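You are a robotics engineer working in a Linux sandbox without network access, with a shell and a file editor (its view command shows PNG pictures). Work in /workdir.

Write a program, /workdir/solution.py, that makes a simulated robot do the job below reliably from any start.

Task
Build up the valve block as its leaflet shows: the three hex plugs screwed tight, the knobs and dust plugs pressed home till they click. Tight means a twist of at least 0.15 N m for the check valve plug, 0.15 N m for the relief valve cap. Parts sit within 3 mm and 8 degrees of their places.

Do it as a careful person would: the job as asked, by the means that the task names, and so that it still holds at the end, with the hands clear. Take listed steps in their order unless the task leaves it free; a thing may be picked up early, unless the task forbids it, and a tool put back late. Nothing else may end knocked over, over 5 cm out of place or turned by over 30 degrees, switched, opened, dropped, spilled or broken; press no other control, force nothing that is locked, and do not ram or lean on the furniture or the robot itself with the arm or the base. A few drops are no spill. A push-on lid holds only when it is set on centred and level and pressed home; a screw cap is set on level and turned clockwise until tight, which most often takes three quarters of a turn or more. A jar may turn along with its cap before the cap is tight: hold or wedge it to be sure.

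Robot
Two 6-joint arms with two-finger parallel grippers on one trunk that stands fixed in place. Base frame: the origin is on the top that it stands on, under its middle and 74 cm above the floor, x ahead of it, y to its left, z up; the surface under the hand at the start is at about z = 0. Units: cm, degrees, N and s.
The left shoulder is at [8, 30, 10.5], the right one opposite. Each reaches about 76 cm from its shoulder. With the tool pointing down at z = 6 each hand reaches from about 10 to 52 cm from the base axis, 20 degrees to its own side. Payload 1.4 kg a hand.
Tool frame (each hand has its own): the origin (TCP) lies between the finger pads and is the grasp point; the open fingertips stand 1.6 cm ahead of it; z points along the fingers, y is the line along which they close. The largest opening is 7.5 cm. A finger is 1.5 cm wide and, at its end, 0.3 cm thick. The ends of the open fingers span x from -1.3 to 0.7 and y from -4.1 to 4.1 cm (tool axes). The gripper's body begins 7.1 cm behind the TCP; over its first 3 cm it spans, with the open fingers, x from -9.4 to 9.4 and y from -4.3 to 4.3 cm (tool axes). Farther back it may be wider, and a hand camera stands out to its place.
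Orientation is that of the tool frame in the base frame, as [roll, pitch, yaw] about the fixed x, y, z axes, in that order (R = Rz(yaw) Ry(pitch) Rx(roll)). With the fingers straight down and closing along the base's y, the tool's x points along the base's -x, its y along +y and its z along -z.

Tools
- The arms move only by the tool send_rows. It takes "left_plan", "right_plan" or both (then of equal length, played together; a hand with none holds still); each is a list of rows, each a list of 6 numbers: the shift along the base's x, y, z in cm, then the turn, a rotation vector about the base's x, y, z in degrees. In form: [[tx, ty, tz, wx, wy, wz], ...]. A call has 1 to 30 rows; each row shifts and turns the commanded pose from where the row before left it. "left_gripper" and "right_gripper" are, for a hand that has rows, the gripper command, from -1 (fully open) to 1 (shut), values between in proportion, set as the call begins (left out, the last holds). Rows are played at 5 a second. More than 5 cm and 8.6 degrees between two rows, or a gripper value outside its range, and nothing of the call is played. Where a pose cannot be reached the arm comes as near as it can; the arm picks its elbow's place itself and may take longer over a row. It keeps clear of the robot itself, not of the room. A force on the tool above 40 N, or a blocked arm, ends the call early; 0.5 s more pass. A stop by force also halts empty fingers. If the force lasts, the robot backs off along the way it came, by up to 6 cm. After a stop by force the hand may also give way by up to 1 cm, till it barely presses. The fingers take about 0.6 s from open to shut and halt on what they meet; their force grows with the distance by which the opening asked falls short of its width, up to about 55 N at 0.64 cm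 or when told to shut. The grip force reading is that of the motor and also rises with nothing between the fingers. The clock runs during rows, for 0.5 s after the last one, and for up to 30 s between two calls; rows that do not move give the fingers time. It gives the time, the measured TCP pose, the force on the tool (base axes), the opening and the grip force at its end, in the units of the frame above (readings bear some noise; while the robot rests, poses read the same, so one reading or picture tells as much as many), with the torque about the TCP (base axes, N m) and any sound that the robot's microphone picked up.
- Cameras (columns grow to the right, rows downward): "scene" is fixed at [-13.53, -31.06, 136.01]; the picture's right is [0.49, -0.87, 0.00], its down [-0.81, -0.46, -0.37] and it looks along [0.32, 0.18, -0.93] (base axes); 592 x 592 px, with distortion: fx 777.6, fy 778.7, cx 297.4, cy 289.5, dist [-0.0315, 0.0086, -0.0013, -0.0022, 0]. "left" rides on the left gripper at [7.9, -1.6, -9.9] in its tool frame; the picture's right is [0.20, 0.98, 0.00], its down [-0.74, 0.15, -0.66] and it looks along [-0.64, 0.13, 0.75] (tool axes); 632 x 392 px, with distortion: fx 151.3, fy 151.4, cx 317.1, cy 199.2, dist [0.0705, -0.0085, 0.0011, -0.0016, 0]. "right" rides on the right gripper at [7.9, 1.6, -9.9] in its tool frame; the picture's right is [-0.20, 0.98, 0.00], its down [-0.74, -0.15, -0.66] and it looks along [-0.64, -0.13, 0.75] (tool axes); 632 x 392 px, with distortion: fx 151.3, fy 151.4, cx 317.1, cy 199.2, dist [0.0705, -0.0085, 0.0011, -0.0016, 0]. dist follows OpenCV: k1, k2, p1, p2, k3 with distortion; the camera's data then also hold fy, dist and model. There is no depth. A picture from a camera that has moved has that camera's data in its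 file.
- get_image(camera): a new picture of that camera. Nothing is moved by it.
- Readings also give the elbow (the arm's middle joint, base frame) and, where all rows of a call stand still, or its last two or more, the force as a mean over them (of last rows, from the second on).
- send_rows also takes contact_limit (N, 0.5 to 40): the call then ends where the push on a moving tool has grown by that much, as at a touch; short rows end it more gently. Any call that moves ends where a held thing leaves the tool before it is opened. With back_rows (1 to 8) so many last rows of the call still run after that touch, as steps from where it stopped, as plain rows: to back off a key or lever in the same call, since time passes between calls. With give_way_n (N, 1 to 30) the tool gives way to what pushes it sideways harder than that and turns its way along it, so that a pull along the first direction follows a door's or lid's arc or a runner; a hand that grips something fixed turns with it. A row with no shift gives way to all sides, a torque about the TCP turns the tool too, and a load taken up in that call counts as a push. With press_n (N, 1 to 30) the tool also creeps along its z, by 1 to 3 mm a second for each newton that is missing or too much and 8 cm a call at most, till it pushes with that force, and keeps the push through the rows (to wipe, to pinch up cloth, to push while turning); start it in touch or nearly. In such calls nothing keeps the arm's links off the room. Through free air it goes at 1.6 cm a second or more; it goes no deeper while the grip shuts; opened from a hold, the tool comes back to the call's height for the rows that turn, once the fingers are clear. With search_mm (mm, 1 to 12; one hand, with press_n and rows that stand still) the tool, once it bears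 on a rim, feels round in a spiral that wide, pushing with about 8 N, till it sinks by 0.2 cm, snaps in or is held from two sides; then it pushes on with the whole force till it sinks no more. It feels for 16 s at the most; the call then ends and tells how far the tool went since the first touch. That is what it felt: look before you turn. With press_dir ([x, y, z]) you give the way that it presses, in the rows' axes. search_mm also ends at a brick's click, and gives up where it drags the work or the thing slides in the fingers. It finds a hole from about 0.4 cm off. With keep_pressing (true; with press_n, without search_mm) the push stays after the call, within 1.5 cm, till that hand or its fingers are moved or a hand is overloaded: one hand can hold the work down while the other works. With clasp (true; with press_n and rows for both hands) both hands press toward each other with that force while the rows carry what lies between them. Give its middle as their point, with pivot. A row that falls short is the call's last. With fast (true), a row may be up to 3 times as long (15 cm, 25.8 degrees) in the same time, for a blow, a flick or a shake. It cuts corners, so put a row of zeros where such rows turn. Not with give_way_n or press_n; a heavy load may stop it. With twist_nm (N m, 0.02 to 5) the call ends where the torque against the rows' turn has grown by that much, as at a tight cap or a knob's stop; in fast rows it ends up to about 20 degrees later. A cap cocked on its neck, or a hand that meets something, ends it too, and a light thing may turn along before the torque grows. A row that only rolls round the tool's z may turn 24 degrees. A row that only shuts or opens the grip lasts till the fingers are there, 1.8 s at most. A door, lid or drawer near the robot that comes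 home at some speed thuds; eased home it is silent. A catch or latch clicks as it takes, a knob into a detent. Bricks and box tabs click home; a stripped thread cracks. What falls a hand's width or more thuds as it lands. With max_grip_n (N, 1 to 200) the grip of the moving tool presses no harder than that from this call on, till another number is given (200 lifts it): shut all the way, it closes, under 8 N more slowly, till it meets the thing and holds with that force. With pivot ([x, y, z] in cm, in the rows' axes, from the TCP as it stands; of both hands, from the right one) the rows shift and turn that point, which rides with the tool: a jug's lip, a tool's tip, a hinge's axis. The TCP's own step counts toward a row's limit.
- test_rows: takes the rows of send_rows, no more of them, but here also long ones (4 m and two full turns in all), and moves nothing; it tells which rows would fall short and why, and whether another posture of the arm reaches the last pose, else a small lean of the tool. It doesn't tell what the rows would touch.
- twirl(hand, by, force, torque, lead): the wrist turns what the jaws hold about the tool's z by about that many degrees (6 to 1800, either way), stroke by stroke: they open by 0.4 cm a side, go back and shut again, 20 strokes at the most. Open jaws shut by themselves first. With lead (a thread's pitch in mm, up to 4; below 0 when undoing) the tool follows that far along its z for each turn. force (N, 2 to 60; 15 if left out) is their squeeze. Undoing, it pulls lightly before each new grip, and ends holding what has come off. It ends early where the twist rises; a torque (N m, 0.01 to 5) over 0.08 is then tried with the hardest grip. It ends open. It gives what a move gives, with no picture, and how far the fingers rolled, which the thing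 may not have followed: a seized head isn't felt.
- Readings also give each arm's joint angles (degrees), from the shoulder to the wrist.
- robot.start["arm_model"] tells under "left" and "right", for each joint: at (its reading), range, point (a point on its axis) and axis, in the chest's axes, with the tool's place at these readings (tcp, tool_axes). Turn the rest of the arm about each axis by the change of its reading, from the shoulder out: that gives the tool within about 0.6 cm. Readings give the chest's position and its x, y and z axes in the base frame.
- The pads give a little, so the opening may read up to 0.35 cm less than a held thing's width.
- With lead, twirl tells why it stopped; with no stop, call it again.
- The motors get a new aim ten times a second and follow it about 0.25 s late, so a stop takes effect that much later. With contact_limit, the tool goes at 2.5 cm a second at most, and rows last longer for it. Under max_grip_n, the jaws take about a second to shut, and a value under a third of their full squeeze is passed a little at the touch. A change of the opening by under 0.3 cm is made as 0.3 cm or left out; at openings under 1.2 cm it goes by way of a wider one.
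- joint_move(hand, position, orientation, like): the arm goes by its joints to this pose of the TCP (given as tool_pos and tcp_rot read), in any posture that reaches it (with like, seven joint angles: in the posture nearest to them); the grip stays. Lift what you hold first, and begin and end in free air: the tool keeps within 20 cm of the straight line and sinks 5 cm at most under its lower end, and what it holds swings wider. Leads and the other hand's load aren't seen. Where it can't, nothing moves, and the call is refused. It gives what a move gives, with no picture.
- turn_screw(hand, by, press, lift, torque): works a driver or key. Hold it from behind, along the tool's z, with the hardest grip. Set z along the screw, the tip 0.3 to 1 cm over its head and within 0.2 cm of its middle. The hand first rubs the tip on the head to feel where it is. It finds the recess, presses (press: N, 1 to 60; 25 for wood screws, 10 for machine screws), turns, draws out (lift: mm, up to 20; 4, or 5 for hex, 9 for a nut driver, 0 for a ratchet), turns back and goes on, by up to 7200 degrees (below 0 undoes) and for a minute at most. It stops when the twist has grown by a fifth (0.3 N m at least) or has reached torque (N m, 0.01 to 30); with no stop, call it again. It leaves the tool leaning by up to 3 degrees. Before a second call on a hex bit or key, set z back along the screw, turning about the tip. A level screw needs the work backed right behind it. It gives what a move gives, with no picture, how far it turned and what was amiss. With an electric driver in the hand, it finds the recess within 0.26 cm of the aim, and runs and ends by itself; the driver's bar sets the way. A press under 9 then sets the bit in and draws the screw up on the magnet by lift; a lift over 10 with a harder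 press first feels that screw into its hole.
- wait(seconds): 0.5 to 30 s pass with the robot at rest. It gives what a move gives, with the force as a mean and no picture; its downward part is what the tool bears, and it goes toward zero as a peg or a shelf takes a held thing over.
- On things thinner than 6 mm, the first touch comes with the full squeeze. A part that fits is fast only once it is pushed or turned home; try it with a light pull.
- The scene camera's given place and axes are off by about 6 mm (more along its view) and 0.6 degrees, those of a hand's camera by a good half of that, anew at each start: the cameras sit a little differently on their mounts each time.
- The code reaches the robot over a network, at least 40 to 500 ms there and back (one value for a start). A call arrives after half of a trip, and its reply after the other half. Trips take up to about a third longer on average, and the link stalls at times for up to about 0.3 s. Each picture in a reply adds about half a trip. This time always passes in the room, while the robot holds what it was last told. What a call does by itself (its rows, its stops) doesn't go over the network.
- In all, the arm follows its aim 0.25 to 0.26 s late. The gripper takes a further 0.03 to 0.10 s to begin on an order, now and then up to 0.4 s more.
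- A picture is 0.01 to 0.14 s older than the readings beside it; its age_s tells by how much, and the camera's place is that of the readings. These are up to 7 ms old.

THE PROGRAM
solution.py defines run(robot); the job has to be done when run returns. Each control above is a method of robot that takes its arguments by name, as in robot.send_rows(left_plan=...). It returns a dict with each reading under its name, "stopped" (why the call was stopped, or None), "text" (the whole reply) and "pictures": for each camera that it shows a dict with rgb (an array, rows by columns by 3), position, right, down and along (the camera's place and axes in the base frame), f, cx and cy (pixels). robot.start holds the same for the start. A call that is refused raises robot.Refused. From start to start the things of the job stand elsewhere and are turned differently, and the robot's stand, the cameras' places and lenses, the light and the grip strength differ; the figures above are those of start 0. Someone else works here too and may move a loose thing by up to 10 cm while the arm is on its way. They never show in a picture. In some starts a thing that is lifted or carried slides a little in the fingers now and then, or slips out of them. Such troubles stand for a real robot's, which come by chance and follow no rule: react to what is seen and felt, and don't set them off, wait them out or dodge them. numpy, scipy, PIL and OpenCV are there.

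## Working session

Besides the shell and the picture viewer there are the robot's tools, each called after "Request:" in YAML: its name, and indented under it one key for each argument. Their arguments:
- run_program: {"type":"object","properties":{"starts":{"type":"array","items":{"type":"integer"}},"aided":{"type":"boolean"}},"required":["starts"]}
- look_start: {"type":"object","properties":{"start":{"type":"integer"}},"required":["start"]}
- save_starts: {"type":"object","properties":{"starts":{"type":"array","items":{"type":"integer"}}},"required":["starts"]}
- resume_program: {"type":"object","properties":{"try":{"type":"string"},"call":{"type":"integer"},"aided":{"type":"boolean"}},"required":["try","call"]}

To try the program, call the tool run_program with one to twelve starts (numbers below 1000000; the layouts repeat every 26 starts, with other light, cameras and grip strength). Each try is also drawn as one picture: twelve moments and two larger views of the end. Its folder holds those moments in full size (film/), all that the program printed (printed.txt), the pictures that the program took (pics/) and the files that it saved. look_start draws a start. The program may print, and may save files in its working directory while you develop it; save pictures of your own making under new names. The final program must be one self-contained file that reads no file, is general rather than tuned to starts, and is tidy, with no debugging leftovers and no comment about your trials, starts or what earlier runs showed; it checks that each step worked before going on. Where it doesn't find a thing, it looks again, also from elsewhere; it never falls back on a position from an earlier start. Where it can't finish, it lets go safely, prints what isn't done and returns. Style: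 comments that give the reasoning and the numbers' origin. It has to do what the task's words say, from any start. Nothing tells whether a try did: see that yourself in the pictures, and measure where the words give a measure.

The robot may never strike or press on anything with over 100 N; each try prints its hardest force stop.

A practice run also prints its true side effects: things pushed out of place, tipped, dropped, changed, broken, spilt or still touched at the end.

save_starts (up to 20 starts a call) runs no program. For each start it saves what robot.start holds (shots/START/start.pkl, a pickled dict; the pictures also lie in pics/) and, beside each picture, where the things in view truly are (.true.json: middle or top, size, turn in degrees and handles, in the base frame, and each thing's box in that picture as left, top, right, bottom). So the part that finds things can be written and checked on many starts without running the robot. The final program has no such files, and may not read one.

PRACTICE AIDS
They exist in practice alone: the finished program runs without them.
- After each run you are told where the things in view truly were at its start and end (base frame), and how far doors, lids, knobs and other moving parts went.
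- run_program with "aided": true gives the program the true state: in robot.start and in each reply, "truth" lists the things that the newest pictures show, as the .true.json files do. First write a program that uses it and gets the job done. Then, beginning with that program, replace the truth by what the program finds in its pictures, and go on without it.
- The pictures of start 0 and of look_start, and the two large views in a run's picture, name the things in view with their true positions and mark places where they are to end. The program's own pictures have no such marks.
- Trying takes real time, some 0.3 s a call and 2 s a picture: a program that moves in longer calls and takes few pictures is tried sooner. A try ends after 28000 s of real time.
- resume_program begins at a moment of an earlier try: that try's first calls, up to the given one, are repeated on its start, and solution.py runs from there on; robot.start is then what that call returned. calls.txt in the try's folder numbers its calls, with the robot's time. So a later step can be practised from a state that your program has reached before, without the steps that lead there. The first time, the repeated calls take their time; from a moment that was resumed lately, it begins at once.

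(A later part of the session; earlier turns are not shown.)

```bash
cd /workdir && cat src/30_block.py src/40_parts.py
```

```text
# ---------------------------------------------------------------------------------------------
# The block, and the calibration of the hands against it
# ---------------------------------------------------------------------------------------------

# The block's frame: origin in the middle of its top, y along its length toward the red port.
# All sizes were measured in the hand cameras' pictures.
TOP = 6.5
BLOCK_HALF = np.array([5.19, 11.79])
CHECK_BORES = [np.array([-2.4, y, 0.0]) for y in (6.6, -6.6)]
RELIEF_BORE = np.array([-2.4, 0.0, 0.0])
SPOOL_BORES = [np.array([2.7, y, 0.0]) for y in (3.3, -3.3)]
PORTS = {"red": np.array([2.7, 9.5, 0.0]), "blue": np.array([2.7, -9.5, 0.0])}
SEAT = 0.52  # depth of the O-ring seats round the three valve bores


def channel(view, name):
    """The picture as one number a pixel, which is high on what the name says."""
    if name not in view.cache:
        red, green, blue = np.moveaxis(view.rgb.astype(np.float32), -1, 0)
        light = (red + green + blue) / 3
        view.cache.update(light=light, dark=-light, red=red - green, blue=blue - red,
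                          metal=light - 1.5 * (red - blue), finger=-light - 0.5 * (red - blue),
                          wood=red + green - 1.5 * blue)
    return view.cache[name]


class Outline:
    """Points on a thing's edges, with each edge's direction, its outside and its channel."""

    def __init__(self):
        self.points, self.along, self.outward = (np.zeros((0, 3)) for _ in range(3))
        self.channels = np.zeros(0, str)

    def add(self, points, along, outward, name):
        self.points = np.vstack([self.points, points])
        self.along = np.vstack([self.along, np.broadcast_to(along, points.shape)])
        self.outward = np.vstack([self.outward, np.broadcast_to(outward, points.shape)])
        self.channels = np.r_[self.channels, [name] * len(points)]

    def posed(self, origin, axes):
        other = copy.copy(self)
        other.points = origin + self.points @ axes.T
        other.along, other.outward = self.along @ axes.T, self.outward @ axes.T
        return other

    def search(self, view, reach):
        """For each point the edge within reach (px) across it: its pixel, normal and contrast."""
        pixels = view.pixel(self.points)
        along = view.pixel(self.points + 0.02 * self.along) - pixels
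        normal = unit(np.c_[along[:, 1], -along[:, 0]])
        outward = view.pixel(self.points + 0.05 * self.outward) - pixels
        normal *= np.sign((outward * normal).sum(1))[:, None]
        steps = np.arange(-reach - 1, reach + 1.01, 0.25)
        track = pixels[:, None] + normal[:, None] * steps[:, None]
        profile = np.zeros(track.shape[:2])
        for name in set(self.channels):
            profile[self.channels == name] = sample(channel(view, name),
                                                    track[self.channels == name])
        fall, steps = profile[:, :-6] - profile[:, 6:], steps[3:-3]
        contrast = fall / (sample(channel(view, "light"), track)[:, 3:-3] + 15)
        best = (contrast * np.exp(-0.5 * (steps / reach) ** 2)).argmax(1)
        each = np.arange(len(best))
        for _ in range(4):  # climb to the slope's own peak
            best = np.clip(best, 1, len(steps) - 2)
            best = best + np.sign(fall[each, best + 1] - fall[each, best - 1]).astype(int) * (
                np.maximum(fall[each, best + 1], fall[each, best - 1]) > fall[each, best])
        best = np.clip(best, 1, len(steps) - 2)
        before, peak, after = (fall[each, best + i] for i in (-1, 0, 1))
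        fine = np.clip(0.5 * (before - after) / np.minimum(before - 2 * peak + after, -1e-6), -1, 1)
        return pixels + normal * (steps[best] + 0.25 * fine)[:, None], normal, contrast[each, best]


def block_outline():
    outline, ring = Outline(), circle(24)
    tangent = np.cross(UP, ring)
    for name, port in PORTS.items():
        outline.add(port + 1.55 * ring, tangent, ring, name)
        outline.add(port + 1.03 * ring, tangent, -ring, name)
    for bore in SPOOL_BORES:
        outline.add(bore - 0.1 * UP + 0.83 * ring, tangent, ring, "dark")
    for bore, radius in zip(CHECK_BORES + [RELIEF_BORE], (1.05, 1.05, 1.25)):
        outline.add(bore - SEAT * UP + radius * ring, tangent, ring, "dark")
    for across, count in ((0, 40), (1, 20)):
        normal, along = np.eye(3)[across], np.eye(3)[1 - across]
        run = np.linspace(-1, 1, count)[:, None] * (BLOCK_HALF[1 - across] - 0.5) * along
        for sign in (-1, 1):
            outline.add(run + sign * BLOCK_HALF[across] * normal, along, sign * normal, "metal")
    outline.points[:, 2] -= 0.1 + 0.013 * outline.points[:, 0]  # where the edges' middles show
    return outline


def finger_outline(opening):
    """The fingers' edges as the hand's own camera sees them, in the tool frame."""
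    def front_edge(z, sign):
        return np.c_[FRONT + 0.028 * (TIP - z), sign * (opening / 2 + finger_at(z)[1]), z]

    def back_edge(z, sign):
        flare = np.interp(-z, [-0.5, 1.0, 2.5], [-0.035, 0.02, 0.11])
        return np.c_[finger_at(z)[0], sign * (opening / 2 + flare), z]

    outline = Outline()
    for sign in (-1, 1):
        z = np.linspace(1.3, -4.2, 24)
        outline.add(front_edge(z, sign), (front_edge(z + 0.02, sign) - front_edge(z, sign)) * 50,
                    [0, sign, 0], "finger")
        outline.add(np.tile([0.61, sign * (opening / 2 + 0.1), 1.57], (3, 1)), [0, 1, 0], UP,
                    "finger")
        if opening > 4.5:  # only then does the camera look at both inner faces
            z = np.linspace(1.3, -2.4, 14)
            outline.add(back_edge(z, sign), (back_edge(z + 0.02, sign) - back_edge(z, sign)) * 50,
                        [0, -sign, 0], "finger")
    return outline


def fill_hull(mask, pixels):
    hull = cv2.convexHull(np.clip(pixels, -2000, 2000).astype(np.float32))
    cv2.fillConvexPoly(mask, np.round(hull * 16).astype(np.int32), 1, shift=4)


def hand_mask(arm, opening, grow=2):
    """The pixels of a hand camera that its own hand covers."""
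    local = arm.in_tool(arm.lens)
    mask = np.zeros(local.rgb.shape[:2], np.uint8)
    for sign in (-1, 1):
        levels = [[[x, sign * (opening / 2 + y), z] for x in (FRONT + 0.028 * (TIP - z), back)
                   for y in (0, thick)] for z, back, thick in FINGER]
        for upper, lower in zip(levels, levels[1:]):
            fill_hull(mask, local.pixel(upper + lower))
    fill_hull(mask, local.pixel([[x, y, z] for x in (1.0, -9.4) for y in (-6.2, 6.2)
                                 for z in (-5.4, -9.0, -13.0)]))
    return cv2.dilate(mask, np.ones((2 * grow + 1,) * 2, np.uint8)) if grow else mask


def lookup(mask, pixels):
    """A mask's values at pixels; pixels outside take the nearest border's."""
    index = np.clip(np.round(pixels).astype(int), 0, np.array(mask.shape[1::-1]) - 1)
    return mask[index[..., 1], index[..., 0]]


class Block:
    """The block's pose, and the fit of a camera's pose to its edges."""

    OUTLINE = block_outline()

    def __init__(self, x, y, heading):
        self.place(x, y, heading)

    def place(self, x, y, heading):
        self.origin, self.heading = np.array([x, y, TOP]), heading
        self.axes = turn([0, 0, heading])
        self.outline = self.OUTLINE.posed(self.origin, self.axes)

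    def point(self, local):
        return self.origin + np.asarray(local) @ self.axes.T

    def local(self, point):
        return (np.asarray(point) - self.origin) @ self.axes

    def in_sight(self, view, hidden=None):
        """Which outline points the view can show; a seat's rim hides the near side of a bore."""
        points = self.outline.points
        seen = view.holds(points)
        if hidden is not None:
            seen &= lookup(hidden, view.pixel(points)) == 0
        toward = (view.eye - points) / np.maximum(view.eye[2] - points[:, 2:], 0.1)
        slant = (toward * self.outline.outward).sum(1)
        return seen & ~((points[:, 2] < TOP - 0.4) & (slant > 0.8))

    def fit(self, view, hidden=None, reaches=(4, 2.5, 1.5), spread=(0.15, 0.4)):
        """Moves the camera till the outline lies on the picture's edges.

        spread is how far (cm, degrees) its pose may be off. Gives the moved view, the number
        of points that agree to 0.7 px, and their share of those in sight.
        """
        start, step = view, np.zeros(6)
        scale = np.repeat(spread, 3)
        for reach in reaches:
            seen = self.in_sight(view, hidden)
            found, normal, contrast = self.outline.search(view, reach)
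            use = seen & (contrast > 0.08)
            if use.sum() < 30:
                return start, 0, 0.0
            points, found, normal = self.outline.points[use], found[use], normal[use]

            def misfit(trial):
                off = ((start.moved(trial, start.eye).pixel(points) - found) * normal).sum(1)
                soft = reach / 5
                return np.r_[np.sign(off) * soft * np.sqrt(np.log1p((off / soft) ** 2)),
                             0.5 * trial / scale]

            step = least_squares(misfit, step, x_scale=scale, max_nfev=12).x
            view = start.moved(step, start.eye)
        agree = int((np.abs(((view.pixel(points) - found) * normal).sum(1)) < 0.7).sum())
        return view, agree, agree / seen.sum()


def blobs(mask, least):
    count, _, stats, centres = cv2.connectedComponentsWithStats(mask.astype(np.uint8))
    return [centres[i] for i in range(1, count) if stats[i, cv2.CC_STAT_AREA] >= least]


def spot_block(view, hidden=None):
    """The block as this view's camera pose puts it, or None.

    Each red and blue spot about as far apart as the ports is tried against the whole outline.
    """
    light = channel(view, "light") + 15
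    spots = {}
    for name, level in (("red", 0.5), ("blue", 0.25)):
        mask = cv2.morphologyEx((channel(view, name) / light > level).astype(np.uint8),
                                cv2.MORPH_CLOSE, np.ones((3, 3), np.uint8))
        places = [view.ground(centre, TOP) for centre in blobs(mask, 12)]
        spots[name] = [place for place in places if 5 < place[0] < 45]
    best, most = None, 0
    for red in spots["red"]:
        for blue in spots["blue"]:
            if abs(norm(red - blue) - norm(PORTS["red"] - PORTS["blue"])) > 3.5:
                continue
            heading = np.degrees(np.arctan2(blue[0] - red[0], red[1] - blue[1]))
            middle = (red + blue) / 2 - turn([0, 0, heading]) @ [PORTS["red"][0], 0, 0]
            block = Block(*middle[:2], heading)
            fitted, agree, share = block.fit(view, hidden, (7, 5, 3, 2, 1.5), (1.0, 2.0))
            if share > 0.5 and agree > max(most, 130):
                best, most = (block, fitted), agree
    return best


def fit_mount(arm, views):
    """Finds how the camera sits on its mount from the fingers' edges in its pictures.

    The mounts scatter by about 0.25 cm across the view, 0.5 cm along it and 0.25 degrees.
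    """
    scale = np.array([0.25, 0.25, 0.55, 0.25, 0.25, 0.25])
    outlines = [finger_outline(view.opening) for view in views]

    def contrast(mount):
        total = 0.0
        for view, outline in zip(views, outlines):
            local = arm.in_tool(view, mount)
            pixels = local.pixel(outline.points)
            out = 2.0 * unit(local.pixel(outline.points + 0.05 * outline.outward) - pixels)
            inner, outer = (-sample(channel(view, "finger"), pixels + s * out) for s in (-1, 1))
            total += np.clip((outer - inner) / (outer + inner + 10), -0.25, 0.25).sum()
        return total

    mount = max(([x, y, z, 0, 0, 0] for x in np.arange(-0.75, 0.8, 0.25)
                 for y in np.arange(-0.75, 0.8, 0.25) for z in np.arange(-1.2, 1.3, 0.4)),
                key=lambda trial: contrast(np.array(trial, float)))
    mount = np.array(mount, float)
    for reach in (5, 3, 2, 1.5):
        edges = [outline.search(arm.in_tool(view, mount), reach)
                 for view, outline in zip(views, outlines)]

        def misfit(trial):
            off = [((arm.in_tool(view, trial).pixel(outline.points) - found) * normal).sum(1)
                   [strength > 0.15] for view, outline, (found, normal, strength)
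                   in zip(views, outlines, edges)]
            return np.concatenate(off + [0.5 * trial / scale])

        mount = least_squares(misfit, mount, x_scale=scale, loss="cauchy", f_scale=reach / 4).x
    arm.mount = mount


def calibrate(arms, block, sightings):
    """Fits the arms' errors and the block's pose to all fitted views of the block.

    A sighting is (arm, motor angles, camera position and axes in the block's frame). An arm's
    errors are its joints' offsets and the TCP's shift in the rest posture. What is left after
    this fit is about 0.06 cm and 0.16 degrees.
    """
    # Their usual sizes: degrees at the wrist, but only millimetres at the TCP.
    usual = np.array([0.25, 0.35, 0.5, 2.5, 1.3, 4.0, 0.2, 0.2, 0.2])
    stacks = []
    for arm in arms:
        own = [sighting[1:] for sighting in sightings if sighting[0] is arm]
        stacks.append([np.array(column) for column in zip(*own)])

    def adopt(trial):
        for arm, errors in zip(arms, trial[3:].reshape(-1, 9)):
            arm.offsets, arm.shift = errors[:6], np.zeros(3)
            arm.shift = arm.rest_point + errors[6:] - arm.pose(arm.rest + arm.offsets)[0]

    def misfit(trial):
        adopt(trial)
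        origin, axes = np.r_[trial[:2], TOP], turn([0, 0, trial[2]])
        parts = [(trial[3:].reshape(-1, 9) / usual).ravel()]
        for arm, stack in zip(arms, stacks):
            if stack:
                motors, eyes, looks = stack
                eye, look = arm.camera(motors + arm.offsets)
                far = np.maximum(norm(eyes) / 18, 1)[:, None] ** 2
                parts.append(((origin + eyes @ axes.T - eye) / (0.08 * far)).ravel())
                parts.append((turn_of(axes @ looks @ transposed(look)) / (0.22 * far)).ravel())
        return np.concatenate(parts)

    guess = np.concatenate([block.origin[:2], [block.heading]] + [
        np.r_[arm.offsets, arm.pose(arm.rest + arm.offsets)[0] - arm.rest_point] for arm in arms])
    found = least_squares(misfit, guess, loss="soft_l1", f_scale=2.0).x
    block.place(*found[:3])
    adopt(found)
# ---------------------------------------------------------------------------------------------
# The parts, and how they show in a picture
# ---------------------------------------------------------------------------------------------


def arc(radius, centre, low, high, steps=9):
    """Rings (height, radius) of a ball's zone between two latitudes."""
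    angle = np.radians(np.linspace(low, high, steps))
    return list(zip(centre + radius * np.sin(angle), radius * np.cos(angle)))


def tube(radius, length):
    return dict(pieces=[[(0, radius), (length, radius)]], rests=(0, 90), reversible=True,
                hold=length - 0.35,
                hole=[(0, radius - 0.2), (length, radius - 0.2)])


def torus(radius):
    outer = [(z, radius - 0.3 + r) for z, r in arc(0.3, 0.3, -90, 90, 5)]
    return dict(pieces=[outer], hole=[(z, 2 * radius - 0.6 - r) for z, r in outer], rests=(0,),
                hold=0.3, reversible=True)


def hex_plug(thread, flange, head):
    return dict(pieces=[[(0, thread), (1.15, thread)], [(1.15, flange), (1.35, flange)],
                        [(1.35, head), (2.7, head)]], rests=(0, 109, 180), hold=2.15)


class Kind:
    """A kind of part. All are round: convex pieces, each given by rings (height, radius).

    Heights count from the part's lower end as it is built in; rests are the tilts of its
    axis at which it can lie on a level surface; hold is the height at which the pads take it.
    """

    def __init__(self, name, colour, count, pieces, rests, hold, hole=(), reversible=False,
                 faint=0.5):
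        self.name, self.colour, self.count = name, colour, count
        self.pieces = [np.array(piece, float) for piece in pieces]
        self.rings = np.vstack(self.pieces)
        self.hole = np.array(hole, float)
        self.length, self.radius = self.rings.max(0)
        self.rests, self.reversible, self.faint = rests, reversible, faint
        self.hold = hold
        self.width = 2 * max(np.interp(hold, *piece.T, left=0, right=0) for piece in self.pieces)

    def depth(self, axis):
        """How far the part reaches below its middle when its axis points that way."""
        rise = np.asarray(axis)[..., 2:]
        return ((self.length / 2 - self.rings[:, 0]) * rise
                + self.rings[:, 1] * np.sqrt(np.maximum(1 - rise ** 2, 0))).max(-1)

    def resting_axes(self):
        axes = []
        for tilt in np.radians(self.rests):
            count = 1 if np.sin(tilt) < 0.01 else 18
            around = circle(count)[:9 if self.reversible else None]
            axes += list(np.sin(tilt) * around + np.cos(tilt) * UP)
        return axes


BALL = Kind("steel ball", "steel", 2, [arc(0.95, 0.95, -90, 90)], (0,), 1.0, faint=0.25)
POPPET = Kind("relief poppet", "yellow", 1, [[(0, 0.38), (0.6, 1.15), (1.8, 1.15)]],
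              (0, 50, 90, 180), 1.5)
CHECK_SPRING = Kind("check spring", "yellow", 2, **tube(0.9, 2.0))
RELIEF_SPRING = Kind("relief spring", "red", 1, **tube(1.1, 2.7))
CHECK_RING = Kind("check valve o-ring", "black", 2, **torus(1.65))
RELIEF_RING = Kind("relief valve o-ring", "green", 1, **torus(1.85))
CHECK_PLUG = Kind("check valve plug", "steel", 2, **hex_plug(0.95, 1.8, 1.45), faint=0.4)
RELIEF_CAP = Kind("relief valve cap", "yellow", 1, **hex_plug(1.15, 2.0, 1.65))
RETURN_SPRING = Kind("return spring", "blue", 2, **tube(0.7, 2.2))
SPOOL = Kind("valve spool", "steel", 2, [[(0, 0.78), (6.5, 0.78)], [(6.5, 0.38), (7.7, 0.38)]],
             (0, 90), 5.9, faint=0.22)
KNOB = Kind("spool knob", "black", 2, [
    [(0, 0.68), (0.6, 1.2), (1.3, 1.4), (1.9, 1.33), (2.35, 1.0), (2.5, 0.55)]], (0, 52, 180), 1.4)
DUST_PLUGS = {
    colour: Kind(f"{colour} dust plug", colour, 1, [
        [(0, 0.72), (0.85, 0.72)], [(0.85, 1.2), (1.0, 1.2)], [(1.0, 0.84), (2.3, 0.84)]],
        (0, 60, 105, 180), 1.8)
    for colour in PORTS}
KINDS = [BALL, POPPET, CHECK_SPRING, RELIEF_SPRING, CHECK_RING, RELIEF_RING, CHECK_PLUG, RELIEF_CAP,
         RETURN_SPRING, SPOOL, KNOB, *DUST_PLUGS.values()]


def across(axis):
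    """Two unit vectors square to an axis and to each other."""
    first = unit(np.cross(axis, [1.0, 0, 0] if abs(axis[0]) < 0.8 else [0, 1.0, 0]))
    return np.array([first, np.cross(axis, first)])


class Part:
    """A part by its middle and its axis, in the base frame or, while held, in the tool frame."""

    ROUND = circle(20)[:, :2]

    def __init__(self, kind, centre, axis=UP, match=0.0):
        self.kind, self.match = kind, match
        self.centre, self.axis = np.array(centre, float), unit(np.array(axis, float))

    def at(self, height):
        """The point of its axis at that height above its lower end."""
        return self.centre + (np.asarray(height)[..., None] - self.kind.length / 2) * self.axis

    def points(self, rings):
        return self.at(rings[:, 0])[:, None] + rings[:, 1, None, None] * (self.ROUND @ across(self.axis))

    def posed(self, origin, axes):
        return Part(self.kind, origin + axes @ self.centre, axes @ self.axis, self.match)

    def seen_from(self, origin, axes):
        return self.posed(-axes.T @ origin, axes.T)

    def rods(self):
        return [(self.at((piece[0, 0] + piece[-1, 0]) / 2), self.axis, piece[:, 1].max(),
                 (piece[-1, 0] - piece[0, 0]) / 2) for piece in self.kind.pieces]

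    def balls(self):
        radius = min(self.kind.radius, self.kind.length / 2)
        heights = np.linspace(radius, self.kind.length - radius, 2 + int(self.kind.length / 2))
        return np.c_[self.at(heights), np.full(len(heights), radius)]


def ramp(value, low, high):
    return np.clip((value - low) / (high - low), 0, 1)


def log_colours(view):
    """Red over green, green over blue, and brightness, as logarithms."""
    if "logs" not in view.cache:
        red, green, blue = cv2.split(np.log(cv2.GaussianBlur(view.rgb.astype(np.float32), (0, 0), 0.6) + 6))
        view.cache["logs"] = cv2.merge([red - green, green - blue, green])
    return view.cache["logs"]


def surroundings(image):
    """The median over some 50 pixels of an image with values from 0 to 5.6."""
    coarse = cv2.resize(image * 45, None, fx=0.25, fy=0.25, interpolation=cv2.INTER_AREA)
    median = cv2.medianBlur(np.clip(coarse + 0.5, 0, 255).astype(np.uint8), 13)
    return cv2.resize(median.astype(np.float32), image.shape[::-1]) / 45


def colour_map(view, colour):
    """How surely each pixel has that colour, from 0 to 1.

    Hues count from the bench's brown in the same camera, which takes out the colour cast.
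    Against that brown, wood is 0.1 yellower and anything grey has 0.45 less of both ratios.
    """
    if "maps" not in view.cache:
        warm, sunny, light = cv2.split(log_colours(view) - np.float32([*view.arm.tint, 0]))
        maps = dict(red=ramp(warm, 0.2, 0.5), blue=ramp(-sunny, 0.4, 0.7),
                    yellow=ramp(sunny - 0.8 * warm, 0.25, 0.55) * ramp(warm, -0.35, -0.2),
                    green=np.minimum(ramp(-warm, 0.1, 0.35), ramp(sunny, -0.05, 0.1)))
        # The fringe of a blue or green part passes through grey.
        plain = 1 - cv2.dilate(np.maximum(maps["blue"], maps["green"]), np.ones((7, 7), np.uint8))
        pale = -warm - sunny
        sheen = np.clip(surroundings(pale + 2) - 2, -0.05, 0.14)
        grey = ramp(pale - 0.8 * sheen, 0.06, 0.28) * plain
        lighter = light - surroundings(light)
        dark = ramp(-lighter, 0.3, 0.8) * plain * ramp(pale, -0.3, -0.05)
        maps.update(black=np.maximum(grey * (1 - ramp(lighter, 0.1, 0.5)), dark),
                    steel=grey * ramp(lighter, -0.8, -0.4), lighter=lighter,
                    pale=ramp(pale, 0.08, 0.25), wood=ramp(sunny, -0.02, 0.12))
        view.cache["maps"] = maps
    return view.cache["maps"][colour]


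class Patch:
    """A small, straight-on, undistorted cut of a view round a point, to hold silhouettes against."""

    def __init__(self, view, centre, half, step):
        self.view, self.centre, self.step = view, centre, step
        self.range = norm(centre - view.eye)
        self.ray = (centre - view.eye) / self.range
        self.plane = across(self.ray)
        self.half = int(half / step)
        grid = np.arange(-self.half, self.half + 1) * step
        self.points = centre + grid[None, :, None] * self.plane[0] + grid[:, None, None] * self.plane[1]
        self.pixels = view.pixel(self.points).astype(np.float32)
        self.evidence = {}
        self.known = view.holds(self.points, 1).astype(np.float32)

    def cut(self, image):
        return cv2.remap(image, self.pixels, None, cv2.INTER_LINEAR, borderMode=cv2.BORDER_REPLICATE)

    def hide(self, mask):
        self.known *= 1 - self.cut(mask.astype(np.float32))

    def project(self, points):
        way = points - self.view.eye
        return (way @ self.plane.T) * (self.range / self.step / (way @ self.ray))[..., None] + self.half

    def silhouette(self, part):
        def drawn(rings, mask):
            corners = self.project(part.points(rings)).reshape(-1, 2) * 16
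            hull = cv2.convexHull(np.round(corners).astype(np.int32))
            return cv2.fillConvexPoly(mask, hull, 255, cv2.LINE_AA, 4)

        blank = np.zeros(self.known.shape, np.uint8)
        mask = blank.copy()
        for piece in part.kind.pieces:
            drawn(piece, mask)
        if len(part.kind.hole):
            mask = cv2.subtract(mask, np.minimum.reduce(
                [drawn(ring[None], blank.copy()) for ring in part.kind.hole]))
        # OpenCV's smooth edge lies about a pixel too far out.
        return cv2.erode(mask, cv2.getStructuringElement(cv2.MORPH_CROSS, (3, 3))) / np.float32(255)
```

```bash
cd /workdir && cat src/50_room.py src/55_find.py
```

```text
# ---------------------------------------------------------------------------------------------
# What the hands must keep clear of, and ways round it
# ---------------------------------------------------------------------------------------------

TRAY_TOP = 1.8
TRAY_HALF = np.array([11.0, 9.0, TRAY_TOP])
KIT_HALF = np.array([12.1, 11.6, TRAY_TOP])  # the tray of another kit, which stands to the left
FOOT_HALF = np.array([2.1, BLOCK_HALF[1] + 2.6, 0.8])  # the block's two feet


def box_distance(points, centre, axes, half):
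    beyond = np.abs((points - centre) @ axes) - half
    return norm(np.maximum(beyond, 0)) + np.minimum(beyond.max(-1), 0)


def rod_distance(points, centre, axis, radius, half):
    along = (points - centre) @ axis
    aside = norm(points - centre - along[..., None] * axis) - radius
    along = np.abs(along) - half
    return (np.hypot(np.maximum(aside, 0), np.maximum(along, 0))
            + np.minimum(np.maximum(aside, along), 0))


def meets_box(eye, rays, reach, centre, axes, half):
    """Which rays from the eye enter a box within that reach."""
    rays, eye = rays @ axes, (eye - centre) @ axes
    ends = np.stack([-half - eye, half - eye]) / np.where(rays == 0, 1e-9, rays)[..., None, :]
    enter, leave = ends.min(-2).max(-1), ends.max(-2).min(-1)
    return (enter < leave) & (leave > 0) & (enter < reach)


class Room:
    """The bench with all that stands on it, as boxes and rods."""

    def __init__(self, arms):
        self.arms = arms
        self.block = None
        self.trays = []  # (centre, axes, half sizes)
        self.kit = []
        self.parts = []
        self.surveyed = False
        # Until the leaflet is found, it is taken to be as near as it could stand.
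        self.leaflets = [self.board(43.0, 0.0, 0.0, 120.0)]
        self.random = np.random.default_rng(0)

    @staticmethod
    def board(x, y, heading, half_width):
        """A leaflet on its stand, by the middle of its foot. It leans back by 18 degrees."""
        axes = turn([0, 0, heading]) @ turn([0, 18, 0])
        half = np.array([5.0, half_width, 20.0])
        return np.array([x, y, 0]) + axes @ [half[0], 0, half[2] - 4], axes, half

    def boxes(self):
        boxes = self.trays + self.kit + self.leaflets
        if not self.surveyed:  # nothing on the bench is taller than a spool in its tray
            boxes = boxes + [(np.zeros(3), np.eye(3), np.array([99, 199, 8.3]))]
        if self.block is not None:
            middle, axes = self.block.origin, self.block.axes
            boxes = boxes + [
                (middle * [1, 1, 0], axes, np.r_[BLOCK_HALF, TOP]),
                (middle * [1, 1, 0], axes, FOOT_HALF),
                (middle + [0, -69, 0], np.eye(3), np.array([99, 20, 99]))]  # the bench's end wall
        return boxes

    def level(self, point):
        """The height of what a part at that place stands on."""
        flat = np.r_[point[:2], 0]
        return max([0.0] + [half[2] for centre, axes, half in self.boxes()
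                            if half[2] < 8 and box_distance(flat, centre, axes, half) < 0])

    def unclear(self, view, points, level, grey=False):
        """Where a view cannot tell about parts that stand on that level.

        That is where something is in front, and for grey parts also where grey things are behind.
        """
        way = points - view.eye
        reach, rays = norm(way), unit(way)
        if grey:
            reach = np.maximum(reach, (level - view.eye[2]) / np.minimum(rays[..., 2], -1e-3) + 0.3)
        unclear = lookup(view.hidden, view.pixel(points)) > 0
        plates = [(arm.base, np.eye(3), np.array([3.9, 10.3, 0.5])) for arm in self.arms]
        for box in self.boxes() + plates:
            if box[2][2] > level + 0.1 and not (grey and any(box is tray for tray in self.trays)):
                unclear |= meets_box(view.eye, rays, reach, box[0], box[1], box[2] + 0.15 * grey)
        for tray in self.trays if grey and level < 1 else ():
            unclear |= meets_box(view.eye, rays, norm(way), *tray)
        for centre, radius in zip(*view.bulk):
            along = rays @ (centre - view.eye)
            unclear |= ((norm(centre - view.eye) ** 2 - along ** 2 < radius ** 2)
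                        & (along > 0) & (along < reach + radius * grey))
        return unclear

    def rods(self, skip=()):
        rods = [(np.zeros(3), UP, 5.0, 4.5), (np.array([-1.0, 0, 0]), UP, 3.0, 60.0)]  # the mast
        rods += [(arm.base, UP, 5.0, 13.5) for arm in self.arms]
        for part in self.parts:
            if part not in skip:
                rods += part.rods()
        return rods

    def clearance(self, arm, joints, opening, load=None, skip=(), now=False):
        """The least gap between the arm at these joint angles (any stack) and anything else.

        The leaflet, the wall and the robot itself are known less well and count as nearer.
        The other arm counts as folded away, unless the question is about now.
        """
        centres, radii = arm.balls(joints, opening, load)
        gap = centres[..., 2].copy()
        for box in self.boxes():
            gap = np.minimum(gap, box_distance(centres, *box) - (0.7 if box[2][2] > 15 else 0))
        low, high = centres.reshape(-1, 3).min(0) - 12, centres.reshape(-1, 3).max(0) + 12
        for rod in self.rods(skip):
            if (low[:2] < rod[0][:2]).all() and (rod[0][:2] < high[:2]).all():
                gap = np.minimum(gap, rod_distance(centres, *rod))
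        gap = (gap - radii).min(-1)
        points = arm.chain(joints)[2]
        shoulder, elbow = points[..., 1, None, :], points[..., 2, None, :]
        hand, hand_radii = centres[..., :-4, :], radii[:-4]
        share = np.clip(((hand - shoulder) * (elbow - shoulder)).sum(-1)
                        / norm(elbow - shoulder) ** 2, 0, 1)[..., None]
        gap = np.minimum(gap, (norm(hand - shoulder - share * (elbow - shoulder))
                               - hand_radii - 4.5).min(-1))
        # With the wrist over the arm's own foot, the least error swings the whole arm about.
        gap = np.minimum(gap, norm((points[..., 4, :] - arm.base)[..., :2]) - 8)
        for other in self.arms:
            if other is not arm:
                for centre, radius in zip(*other.bulk(None if now else other.home)):
                    gap = np.minimum(gap, (norm(centres - centre) - radii - radius - 1.5).min(-1))
        return gap

    def route(self, arm, goal, opening, margin=1.5):
        """Joint angles to pass on the way to a goal.

        The shortest way through a net of random postures; a link is checked only once a
        shortest way uses it.
        """
        start = arm.joints

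        def gaps(joints):
            return self.clearance(arm, joints, opening, arm.load, now=True)

        def length(first, second):
            return norm((first - second) * [0.6, 0.6, 0.5, 0.3, 0.3, 0.15])

        ends = gaps(np.array([start, goal]))

        def passable(first, second):
            count = int(length(first, second) / 1.2) + 2
            joints = first + np.linspace(0, 1, count)[:, None] * (second - first)
            # Near either end the arm may be as close to things as it is there.
            needed = np.minimum.reduce([np.full(count, margin)] + [
                gap - 0.15 + 0.12 * length(joints, end) for gap, end in zip(ends, (start, goal))])
            return (gaps(joints) >= needed).all()

        if passable(start, goal):
            return goal[None]
        for scatter in (0.6, 1.2, 2.0):
            vias = start + self.random.uniform(-0.4, 1.4, (300, 1)).clip(0, 1) * (goal - start)
            vias = vias + self.random.normal(size=(300, 6)) * scatter * [8, 14, 14, 12, 8, 12]
            vias = np.clip(vias, *(arm.limits.T + arm.offsets + [[3], [-3]]))
            nodes = np.vstack([start, goal, vias[gaps(vias) > margin + 0.3][:70]])
            cost = length(nodes[:, None], nodes) + 4
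            checked = np.zeros(cost.shape, bool)
            for _ in range(120):
                before = dijkstra(cost, indices=1, return_predecessors=True)[1]
                if before[0] < 0:
                    break
                way = [0]
                while way[-1] != 1:
                    way.append(before[way[-1]])
                for i, j in zip(way, way[1:]):
                    if not checked[i, j] and not passable(nodes[i], nodes[j]):
                        cost[i, j] = cost[j, i] = 0
                        break
                    checked[i, j] = checked[j, i] = True
                else:
                    return nodes[way[1:]]
        raise Trouble("there is no clear way")
# ---------------------------------------------------------------------------------------------
# Finding the trays, the leaflet and the loose parts
# ---------------------------------------------------------------------------------------------

GREYS = ("steel", "black")
SPOOL_HOLE = np.array([8.7, 0.0, 0.0])  # in a tray's frame
PEGS = [np.array([x, y, 0.0]) for x in (-8.7, 2.9) for y in (6.2, -6.2)]


def bench_tint(views, block):
    """The bare bench's hue in one camera's views, taken before and behind the block."""
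    spots = block.point([[x, y, -TOP] for x in (-15, -13, -11, 10, 12, 14) for y in range(-14, 15, 2)])
    samples = []
    for view in views:
        pixels = view.pixel(spots[view.holds(spots)])
        samples.append(lookup(log_colours(view), pixels[lookup(view.hidden, pixels) == 0]))
    return np.median(np.vstack(samples), axis=0)[:2]


class Plan:
    """A colour map of all views, laid on a level plane and seen from above."""

    STEP = 0.4

    def __init__(self, room, views, colour, height):
        self.corner = np.array([4.0, room.block.origin[1] - 50])
        x, y = np.meshgrid(np.arange(0, 58, self.STEP), np.arange(0, 120, self.STEP))
        points = np.stack([x + self.corner[0], y + self.corner[1], np.full(x.shape, height)], -1)
        total, self.weight = np.zeros(x.shape), np.zeros(x.shape)
        for view in views:
            way = points - view.eye
            pixels = view.pixel(points)
            seen = view.holds(points) & (lookup(view.hidden, pixels) == 0) & ~meets_box(
                view.eye, unit(way), norm(way), room.block.origin * [1, 1, 0], room.block.axes,
                np.r_[BLOCK_HALF, TOP] + 0.3)
            weight = seen * (way[..., 2] * 400 / norm(way) ** 3) ** 2
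            total += weight * lookup(colour_map(view, colour), pixels)
            self.weight += weight
        self.values = total / (self.weight + 1e-9)

    def best_fit(self, points, signs, low, high, headings):
        """The place and heading at which the map is high at some points and low at the others."""
        signed = np.where(self.weight > 0.003, self.values - 0.5, 0).astype(np.float32)
        first, last = ((np.array(end) - self.corner) / self.STEP for end in (low, high))
        best = (-np.inf,)
        for heading in headings:
            cells = np.round((points @ turn([0, 0, heading]).T)[:, :2] / self.STEP).astype(int)
            half = np.abs(cells).max(0)
            kernel = np.zeros(2 * half[::-1] + 1, np.float32)
            np.add.at(kernel, tuple((cells + half).T[::-1]), signs)
            score = cv2.filter2D(signed, -1, kernel, borderType=cv2.BORDER_CONSTANT)
            score = score[int(first[1]):int(last[1]), int(first[0]):int(last[0])]
            cell = np.array(np.unravel_index(score.argmax(), score.shape)[::-1]) + first.astype(int)
            best = max(best, (score.max() / len(points), *(cell * self.STEP + self.corner), heading))
        return best[1:]


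def tray_outline(half):
    outline = Outline()
    for side in (0, 1):
        normal, along = np.eye(3)[side], np.eye(3)[1 - side]
        run = np.linspace(-1, 1, 30)[:, None] * (half[1 - side] - 0.6) * along + TRAY_TOP * UP
        for sign in (-1, 1):
            outline.add(run + sign * half[side] * normal, along, sign * normal, "wood")
    return outline


def fit_tray(views, half, place):
    """A tray as a box, its edges fitted to all views from a rough place (x, y, heading)."""
    outline, place = tray_outline(half), np.array(place, float)

    def posed(trial):
        return outline.posed(np.r_[trial[:2], 0], turn([0, 0, trial[2]]))

    for reach in (6, 3, 2):
        now, edges = posed(place), []
        for view in views:
            found, normal, contrast = now.search(view, reach)
            use = (view.holds(now.points) & (lookup(view.hidden, found) == 0) & (contrast > 0.06)
                   & (norm(now.points - view.eye) < 36))
            if use.any():
                edges.append((view, use, found[use], normal[use]))

        def misfit(trial):
            points = posed(trial).points
            return np.concatenate([(trial - place) * 0.3] + [
                ((view.pixel(points[use]) - found) * normal).sum(1)
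                for view, use, found, normal in edges])

        place = least_squares(misfit, place, loss="cauchy", f_scale=reach / 3).x
    return np.r_[place[:2], 0], turn([0, 0, place[2]]), half


def find_furniture(room, views):
    """Puts the three trays and the two leaflets into the room."""
    y = room.block.origin[1]
    wood, trays = Plan(room, views, "wood", TRAY_TOP), []
    for half, low, high in ((TRAY_HALF, 15, 36), (TRAY_HALF, -40, -15), (KIT_HALF, 46, 62)):
        outline = tray_outline(half)
        gaps = np.array([-2.0, -1.2, -0.4, 0.4, 1.2, 2.0])
        points = outline.points + gaps[:, None, None] * outline.outward
        place = wood.best_fit(points.reshape(-1, 3), np.repeat(-np.sign(gaps), len(outline.points)),
                              (18, y + low), (44, y + high), np.arange(-24, 25, 2))
        trays.append(fit_tray(views, half, place))
    room.trays, (middle, axes, half) = trays[:2], trays[2]
    # The other kit's parts are low along its near side, with tall shafts farther off.
    room.kit = [trays[2], (middle, axes, np.r_[half[:2] - 0.7, 4.0]),
                (middle + axes @ [0, 7, 0], axes, np.array([half[0], 6.0, 10.5]))]
    gaps = np.array([-2.0, -1.2, -0.4, 0.4, 1.2, 2.0])
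    foot = np.array([[gap, side, 0] for gap in gaps for side in np.linspace(-20.5, 20.5, 60)])
    place = Plan(room, views, "pale", 0.0).best_fit(foot, np.sign(foot[:, 0]), (38, y - 14),
                                                    (58, y + 14), np.arange(-16, 17, 1))
    room.leaflets = [room.board(*place, 22.0), room.board(middle[0] + 15, middle[1] + 22, 0, 26.0)]
    room.surveyed = True


class Finder:
    """Keeps the room's list of loose parts true to the pictures."""

    def __init__(self, room):
        self.room = room

    def patches(self, views, centre, level, colour, half, step, most, skip=None):
        """Cuts of the views that show a place best, with what cannot be told there blanked."""
        grey = colour in GREYS and level < TOP - 0.5
        probes = centre + np.vstack([np.zeros(3), 0.7 * circle(6)])
        worth = []
        for view in views:
            way = centre - view.eye
            if norm(way) < 40 and view.holds(centre, 3):
                clear = 1 - self.room.unclear(view, probes, level, grey).mean()
                if clear > 0.5:
                    worth.append((clear / norm(way), view))
        patches = []
        for _, view in sorted(worth, key=lambda pair: -pair[0])[:most]:
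            patch = Patch(view, centre, half, step)
            coarse = self.room.unclear(view, patch.points[::2, ::2], level, grey).astype(np.float32)
            patch.known *= 1 - cv2.resize(coarse, patch.known.shape)
            for part in self.room.parts:
                way = part.centre - view.eye
                near = norm(np.cross(unit(way), patch.ray)) * patch.range < half + part.kind.length
                alike = part.kind.colour == colour or grey and part.kind.colour in GREYS
                if part is not skip and near and (alike or norm(way) < patch.range):
                    patch.known *= 1 - cv2.dilate(patch.silhouette(part), np.ones((3, 3)))
            patches.append(patch)
        return patches

    @staticmethod
    def evidence(patch, kind):
        """What each pixel adds if it is inside the part's silhouette.

        Polished steel mirrors the bench in places, so less of it needs to look grey.
        """
        if kind not in patch.evidence:
            share = patch.cut(colour_map(patch.view, kind.colour))
            patch.evidence[kind] = (share - kind.faint) * patch.known * patch.step ** 2
        return patch.evidence[kind]

    def identify(self, views, spot, level, colour, kinds=None, foot=None):
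        """The kind and resting pose that explain most of that colour at a spot in the views."""
        kinds = kinds or [kind for kind in KINDS if kind.colour == colour
                          or {kind.colour, colour} <= set(GREYS)]
        centre = np.r_[spot[:2], foot + kinds[0].length / 2 if foot else level + 1.1]
        half = max(max(kind.length / 2, kind.radius) for kind in kinds) + 1.6
        patches = self.patches(views, centre, level, colour, half, 0.12, 3)
        shifts = np.array([[x, y, 0] for x in np.arange(-1, 1.1, 0.2) for y in np.arange(-1, 1.1, 0.2)])
        best, most = None, 0.0
        for kind in kinds if patches else ():
            for axis in [UP] if foot else kind.resting_axes():
                part = Part(kind, np.r_[spot[:2], (foot or level) + kind.depth(axis)], axis)
                gain, area = np.zeros(len(shifts)), 0.0
                for patch in patches:
                    shape = patch.silhouette(part)
                    gains = cv2.matchTemplate(self.evidence(patch, kind), shape[11:-11, 11:-11], cv2.TM_CCORR)
                    # Views from far apart agree only to about 0.25 cm.
                    gains = (gains + 3 * cv2.dilate(gains, np.ones((5, 5)))) / 4
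                    gain += lookup(gains, patch.project(part.centre + shifts) - patch.project(part.centre) + 11)
                    area += shape.sum() * patch.step ** 2
                if gain.max() > most:
                    most = gain.max()
                    best = Part(kind, part.centre + shifts[gain.argmax()], axis,
                                most / area / (1 - kind.faint))
                    best.gain, best.looks = most / len(patches), len(patches)
        return best

    def seeds(self, view):
        """Spots (colour, place, level) at which the view shows something of a part's size."""
        for colour in ("red", "blue", "green", "yellow", "black", "steel"):
            mask = ((colour_map(view, colour) > 0.55) & (view.hidden == 0)).astype(np.uint8)
            _, _, stats, centres = cv2.connectedComponentsWithStats(mask)
            for area, pixel in zip(stats[1:, cv2.CC_STAT_AREA], centres[1:]):
                if not 8 <= area < 4000:
                    continue
                rays = view.ray(pixel + np.array([[0, 0], [1, 0], [0, 1]]))
                solid = norm(np.cross(rays[1] - rays[0], rays[2] - rays[0]))
                for level in (0.0, TRAY_TOP):
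                    spot = view.ground(pixel, level + 1.1)
                    size = area * solid * norm(spot - view.eye) ** 2
                    if (0.35 < size < 18 and norm(spot - view.eye) < 36 and spot[0] > -2
                            and abs(self.room.level(spot) - level) < 1 and not self.off_limits(spot)
                            and not self.room.unclear(view, spot[None], level, colour in GREYS)[0]):
                        yield colour, spot, self.room.level(spot)

    def off_limits(self, spot):
        return any(box_distance(spot * [1, 1, 0], *box) < 0 for box in self.room.kit[:1] + self.room.leaflets)

    def explained(self, view, colour, spot):
        ray = unit(spot - view.eye)
        for part in self.room.parts:
            if part.kind.colour == colour or {part.kind.colour, colour} <= set(GREYS):
                balls = part.balls()
                aside = norm(np.cross(balls[:, :3] - view.eye, ray)).min()
                if aside < part.kind.radius + 0.35:
                    return True
        return False

    def discover(self, fresh, views):
        """Adds the parts that the fresh views show and the list does not hold yet."""
        found = []
        for view in fresh:
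            for colour, spot, level in self.seeds(view):
                tried = any(norm(spot - other) < 0.7 and colour == shade for shade, other, _, _ in found)
                if not tried and not self.explained(view, colour, spot):
                    found.append((colour, spot, view, self.identify(views, spot, level, colour)))
        found = [entry for entry in found if entry[3] is not None]
        for colour, spot, view, part in sorted(found, key=lambda entry: -entry[3].gain * entry[3].match):
            if part.match > 0.25 and not self.explained(view, colour, spot) and all(
                    norm(part.centre - other.centre) > 1.2 for other in self.room.parts):
                self.room.parts.append(part)

    def look_in_trays(self, views):
        """Spools stand in a hole of their tray, and O-rings hang on its pegs."""
        for middle, axes, _ in self.room.trays:
            places = [(SPOOL, SPOOL_HOLE, 0.6)] + [
                (kind, peg, 2.6) for peg in PEGS for kind in (CHECK_RING, RELIEF_RING)]
            for kind, place, level in places:
                spot = middle + axes @ place
                part = self.identify(views, spot, TRAY_TOP, kind.colour, [kind], level)
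                if part is not None and part.match > 0.2:
                    self.room.parts.append(part)
```

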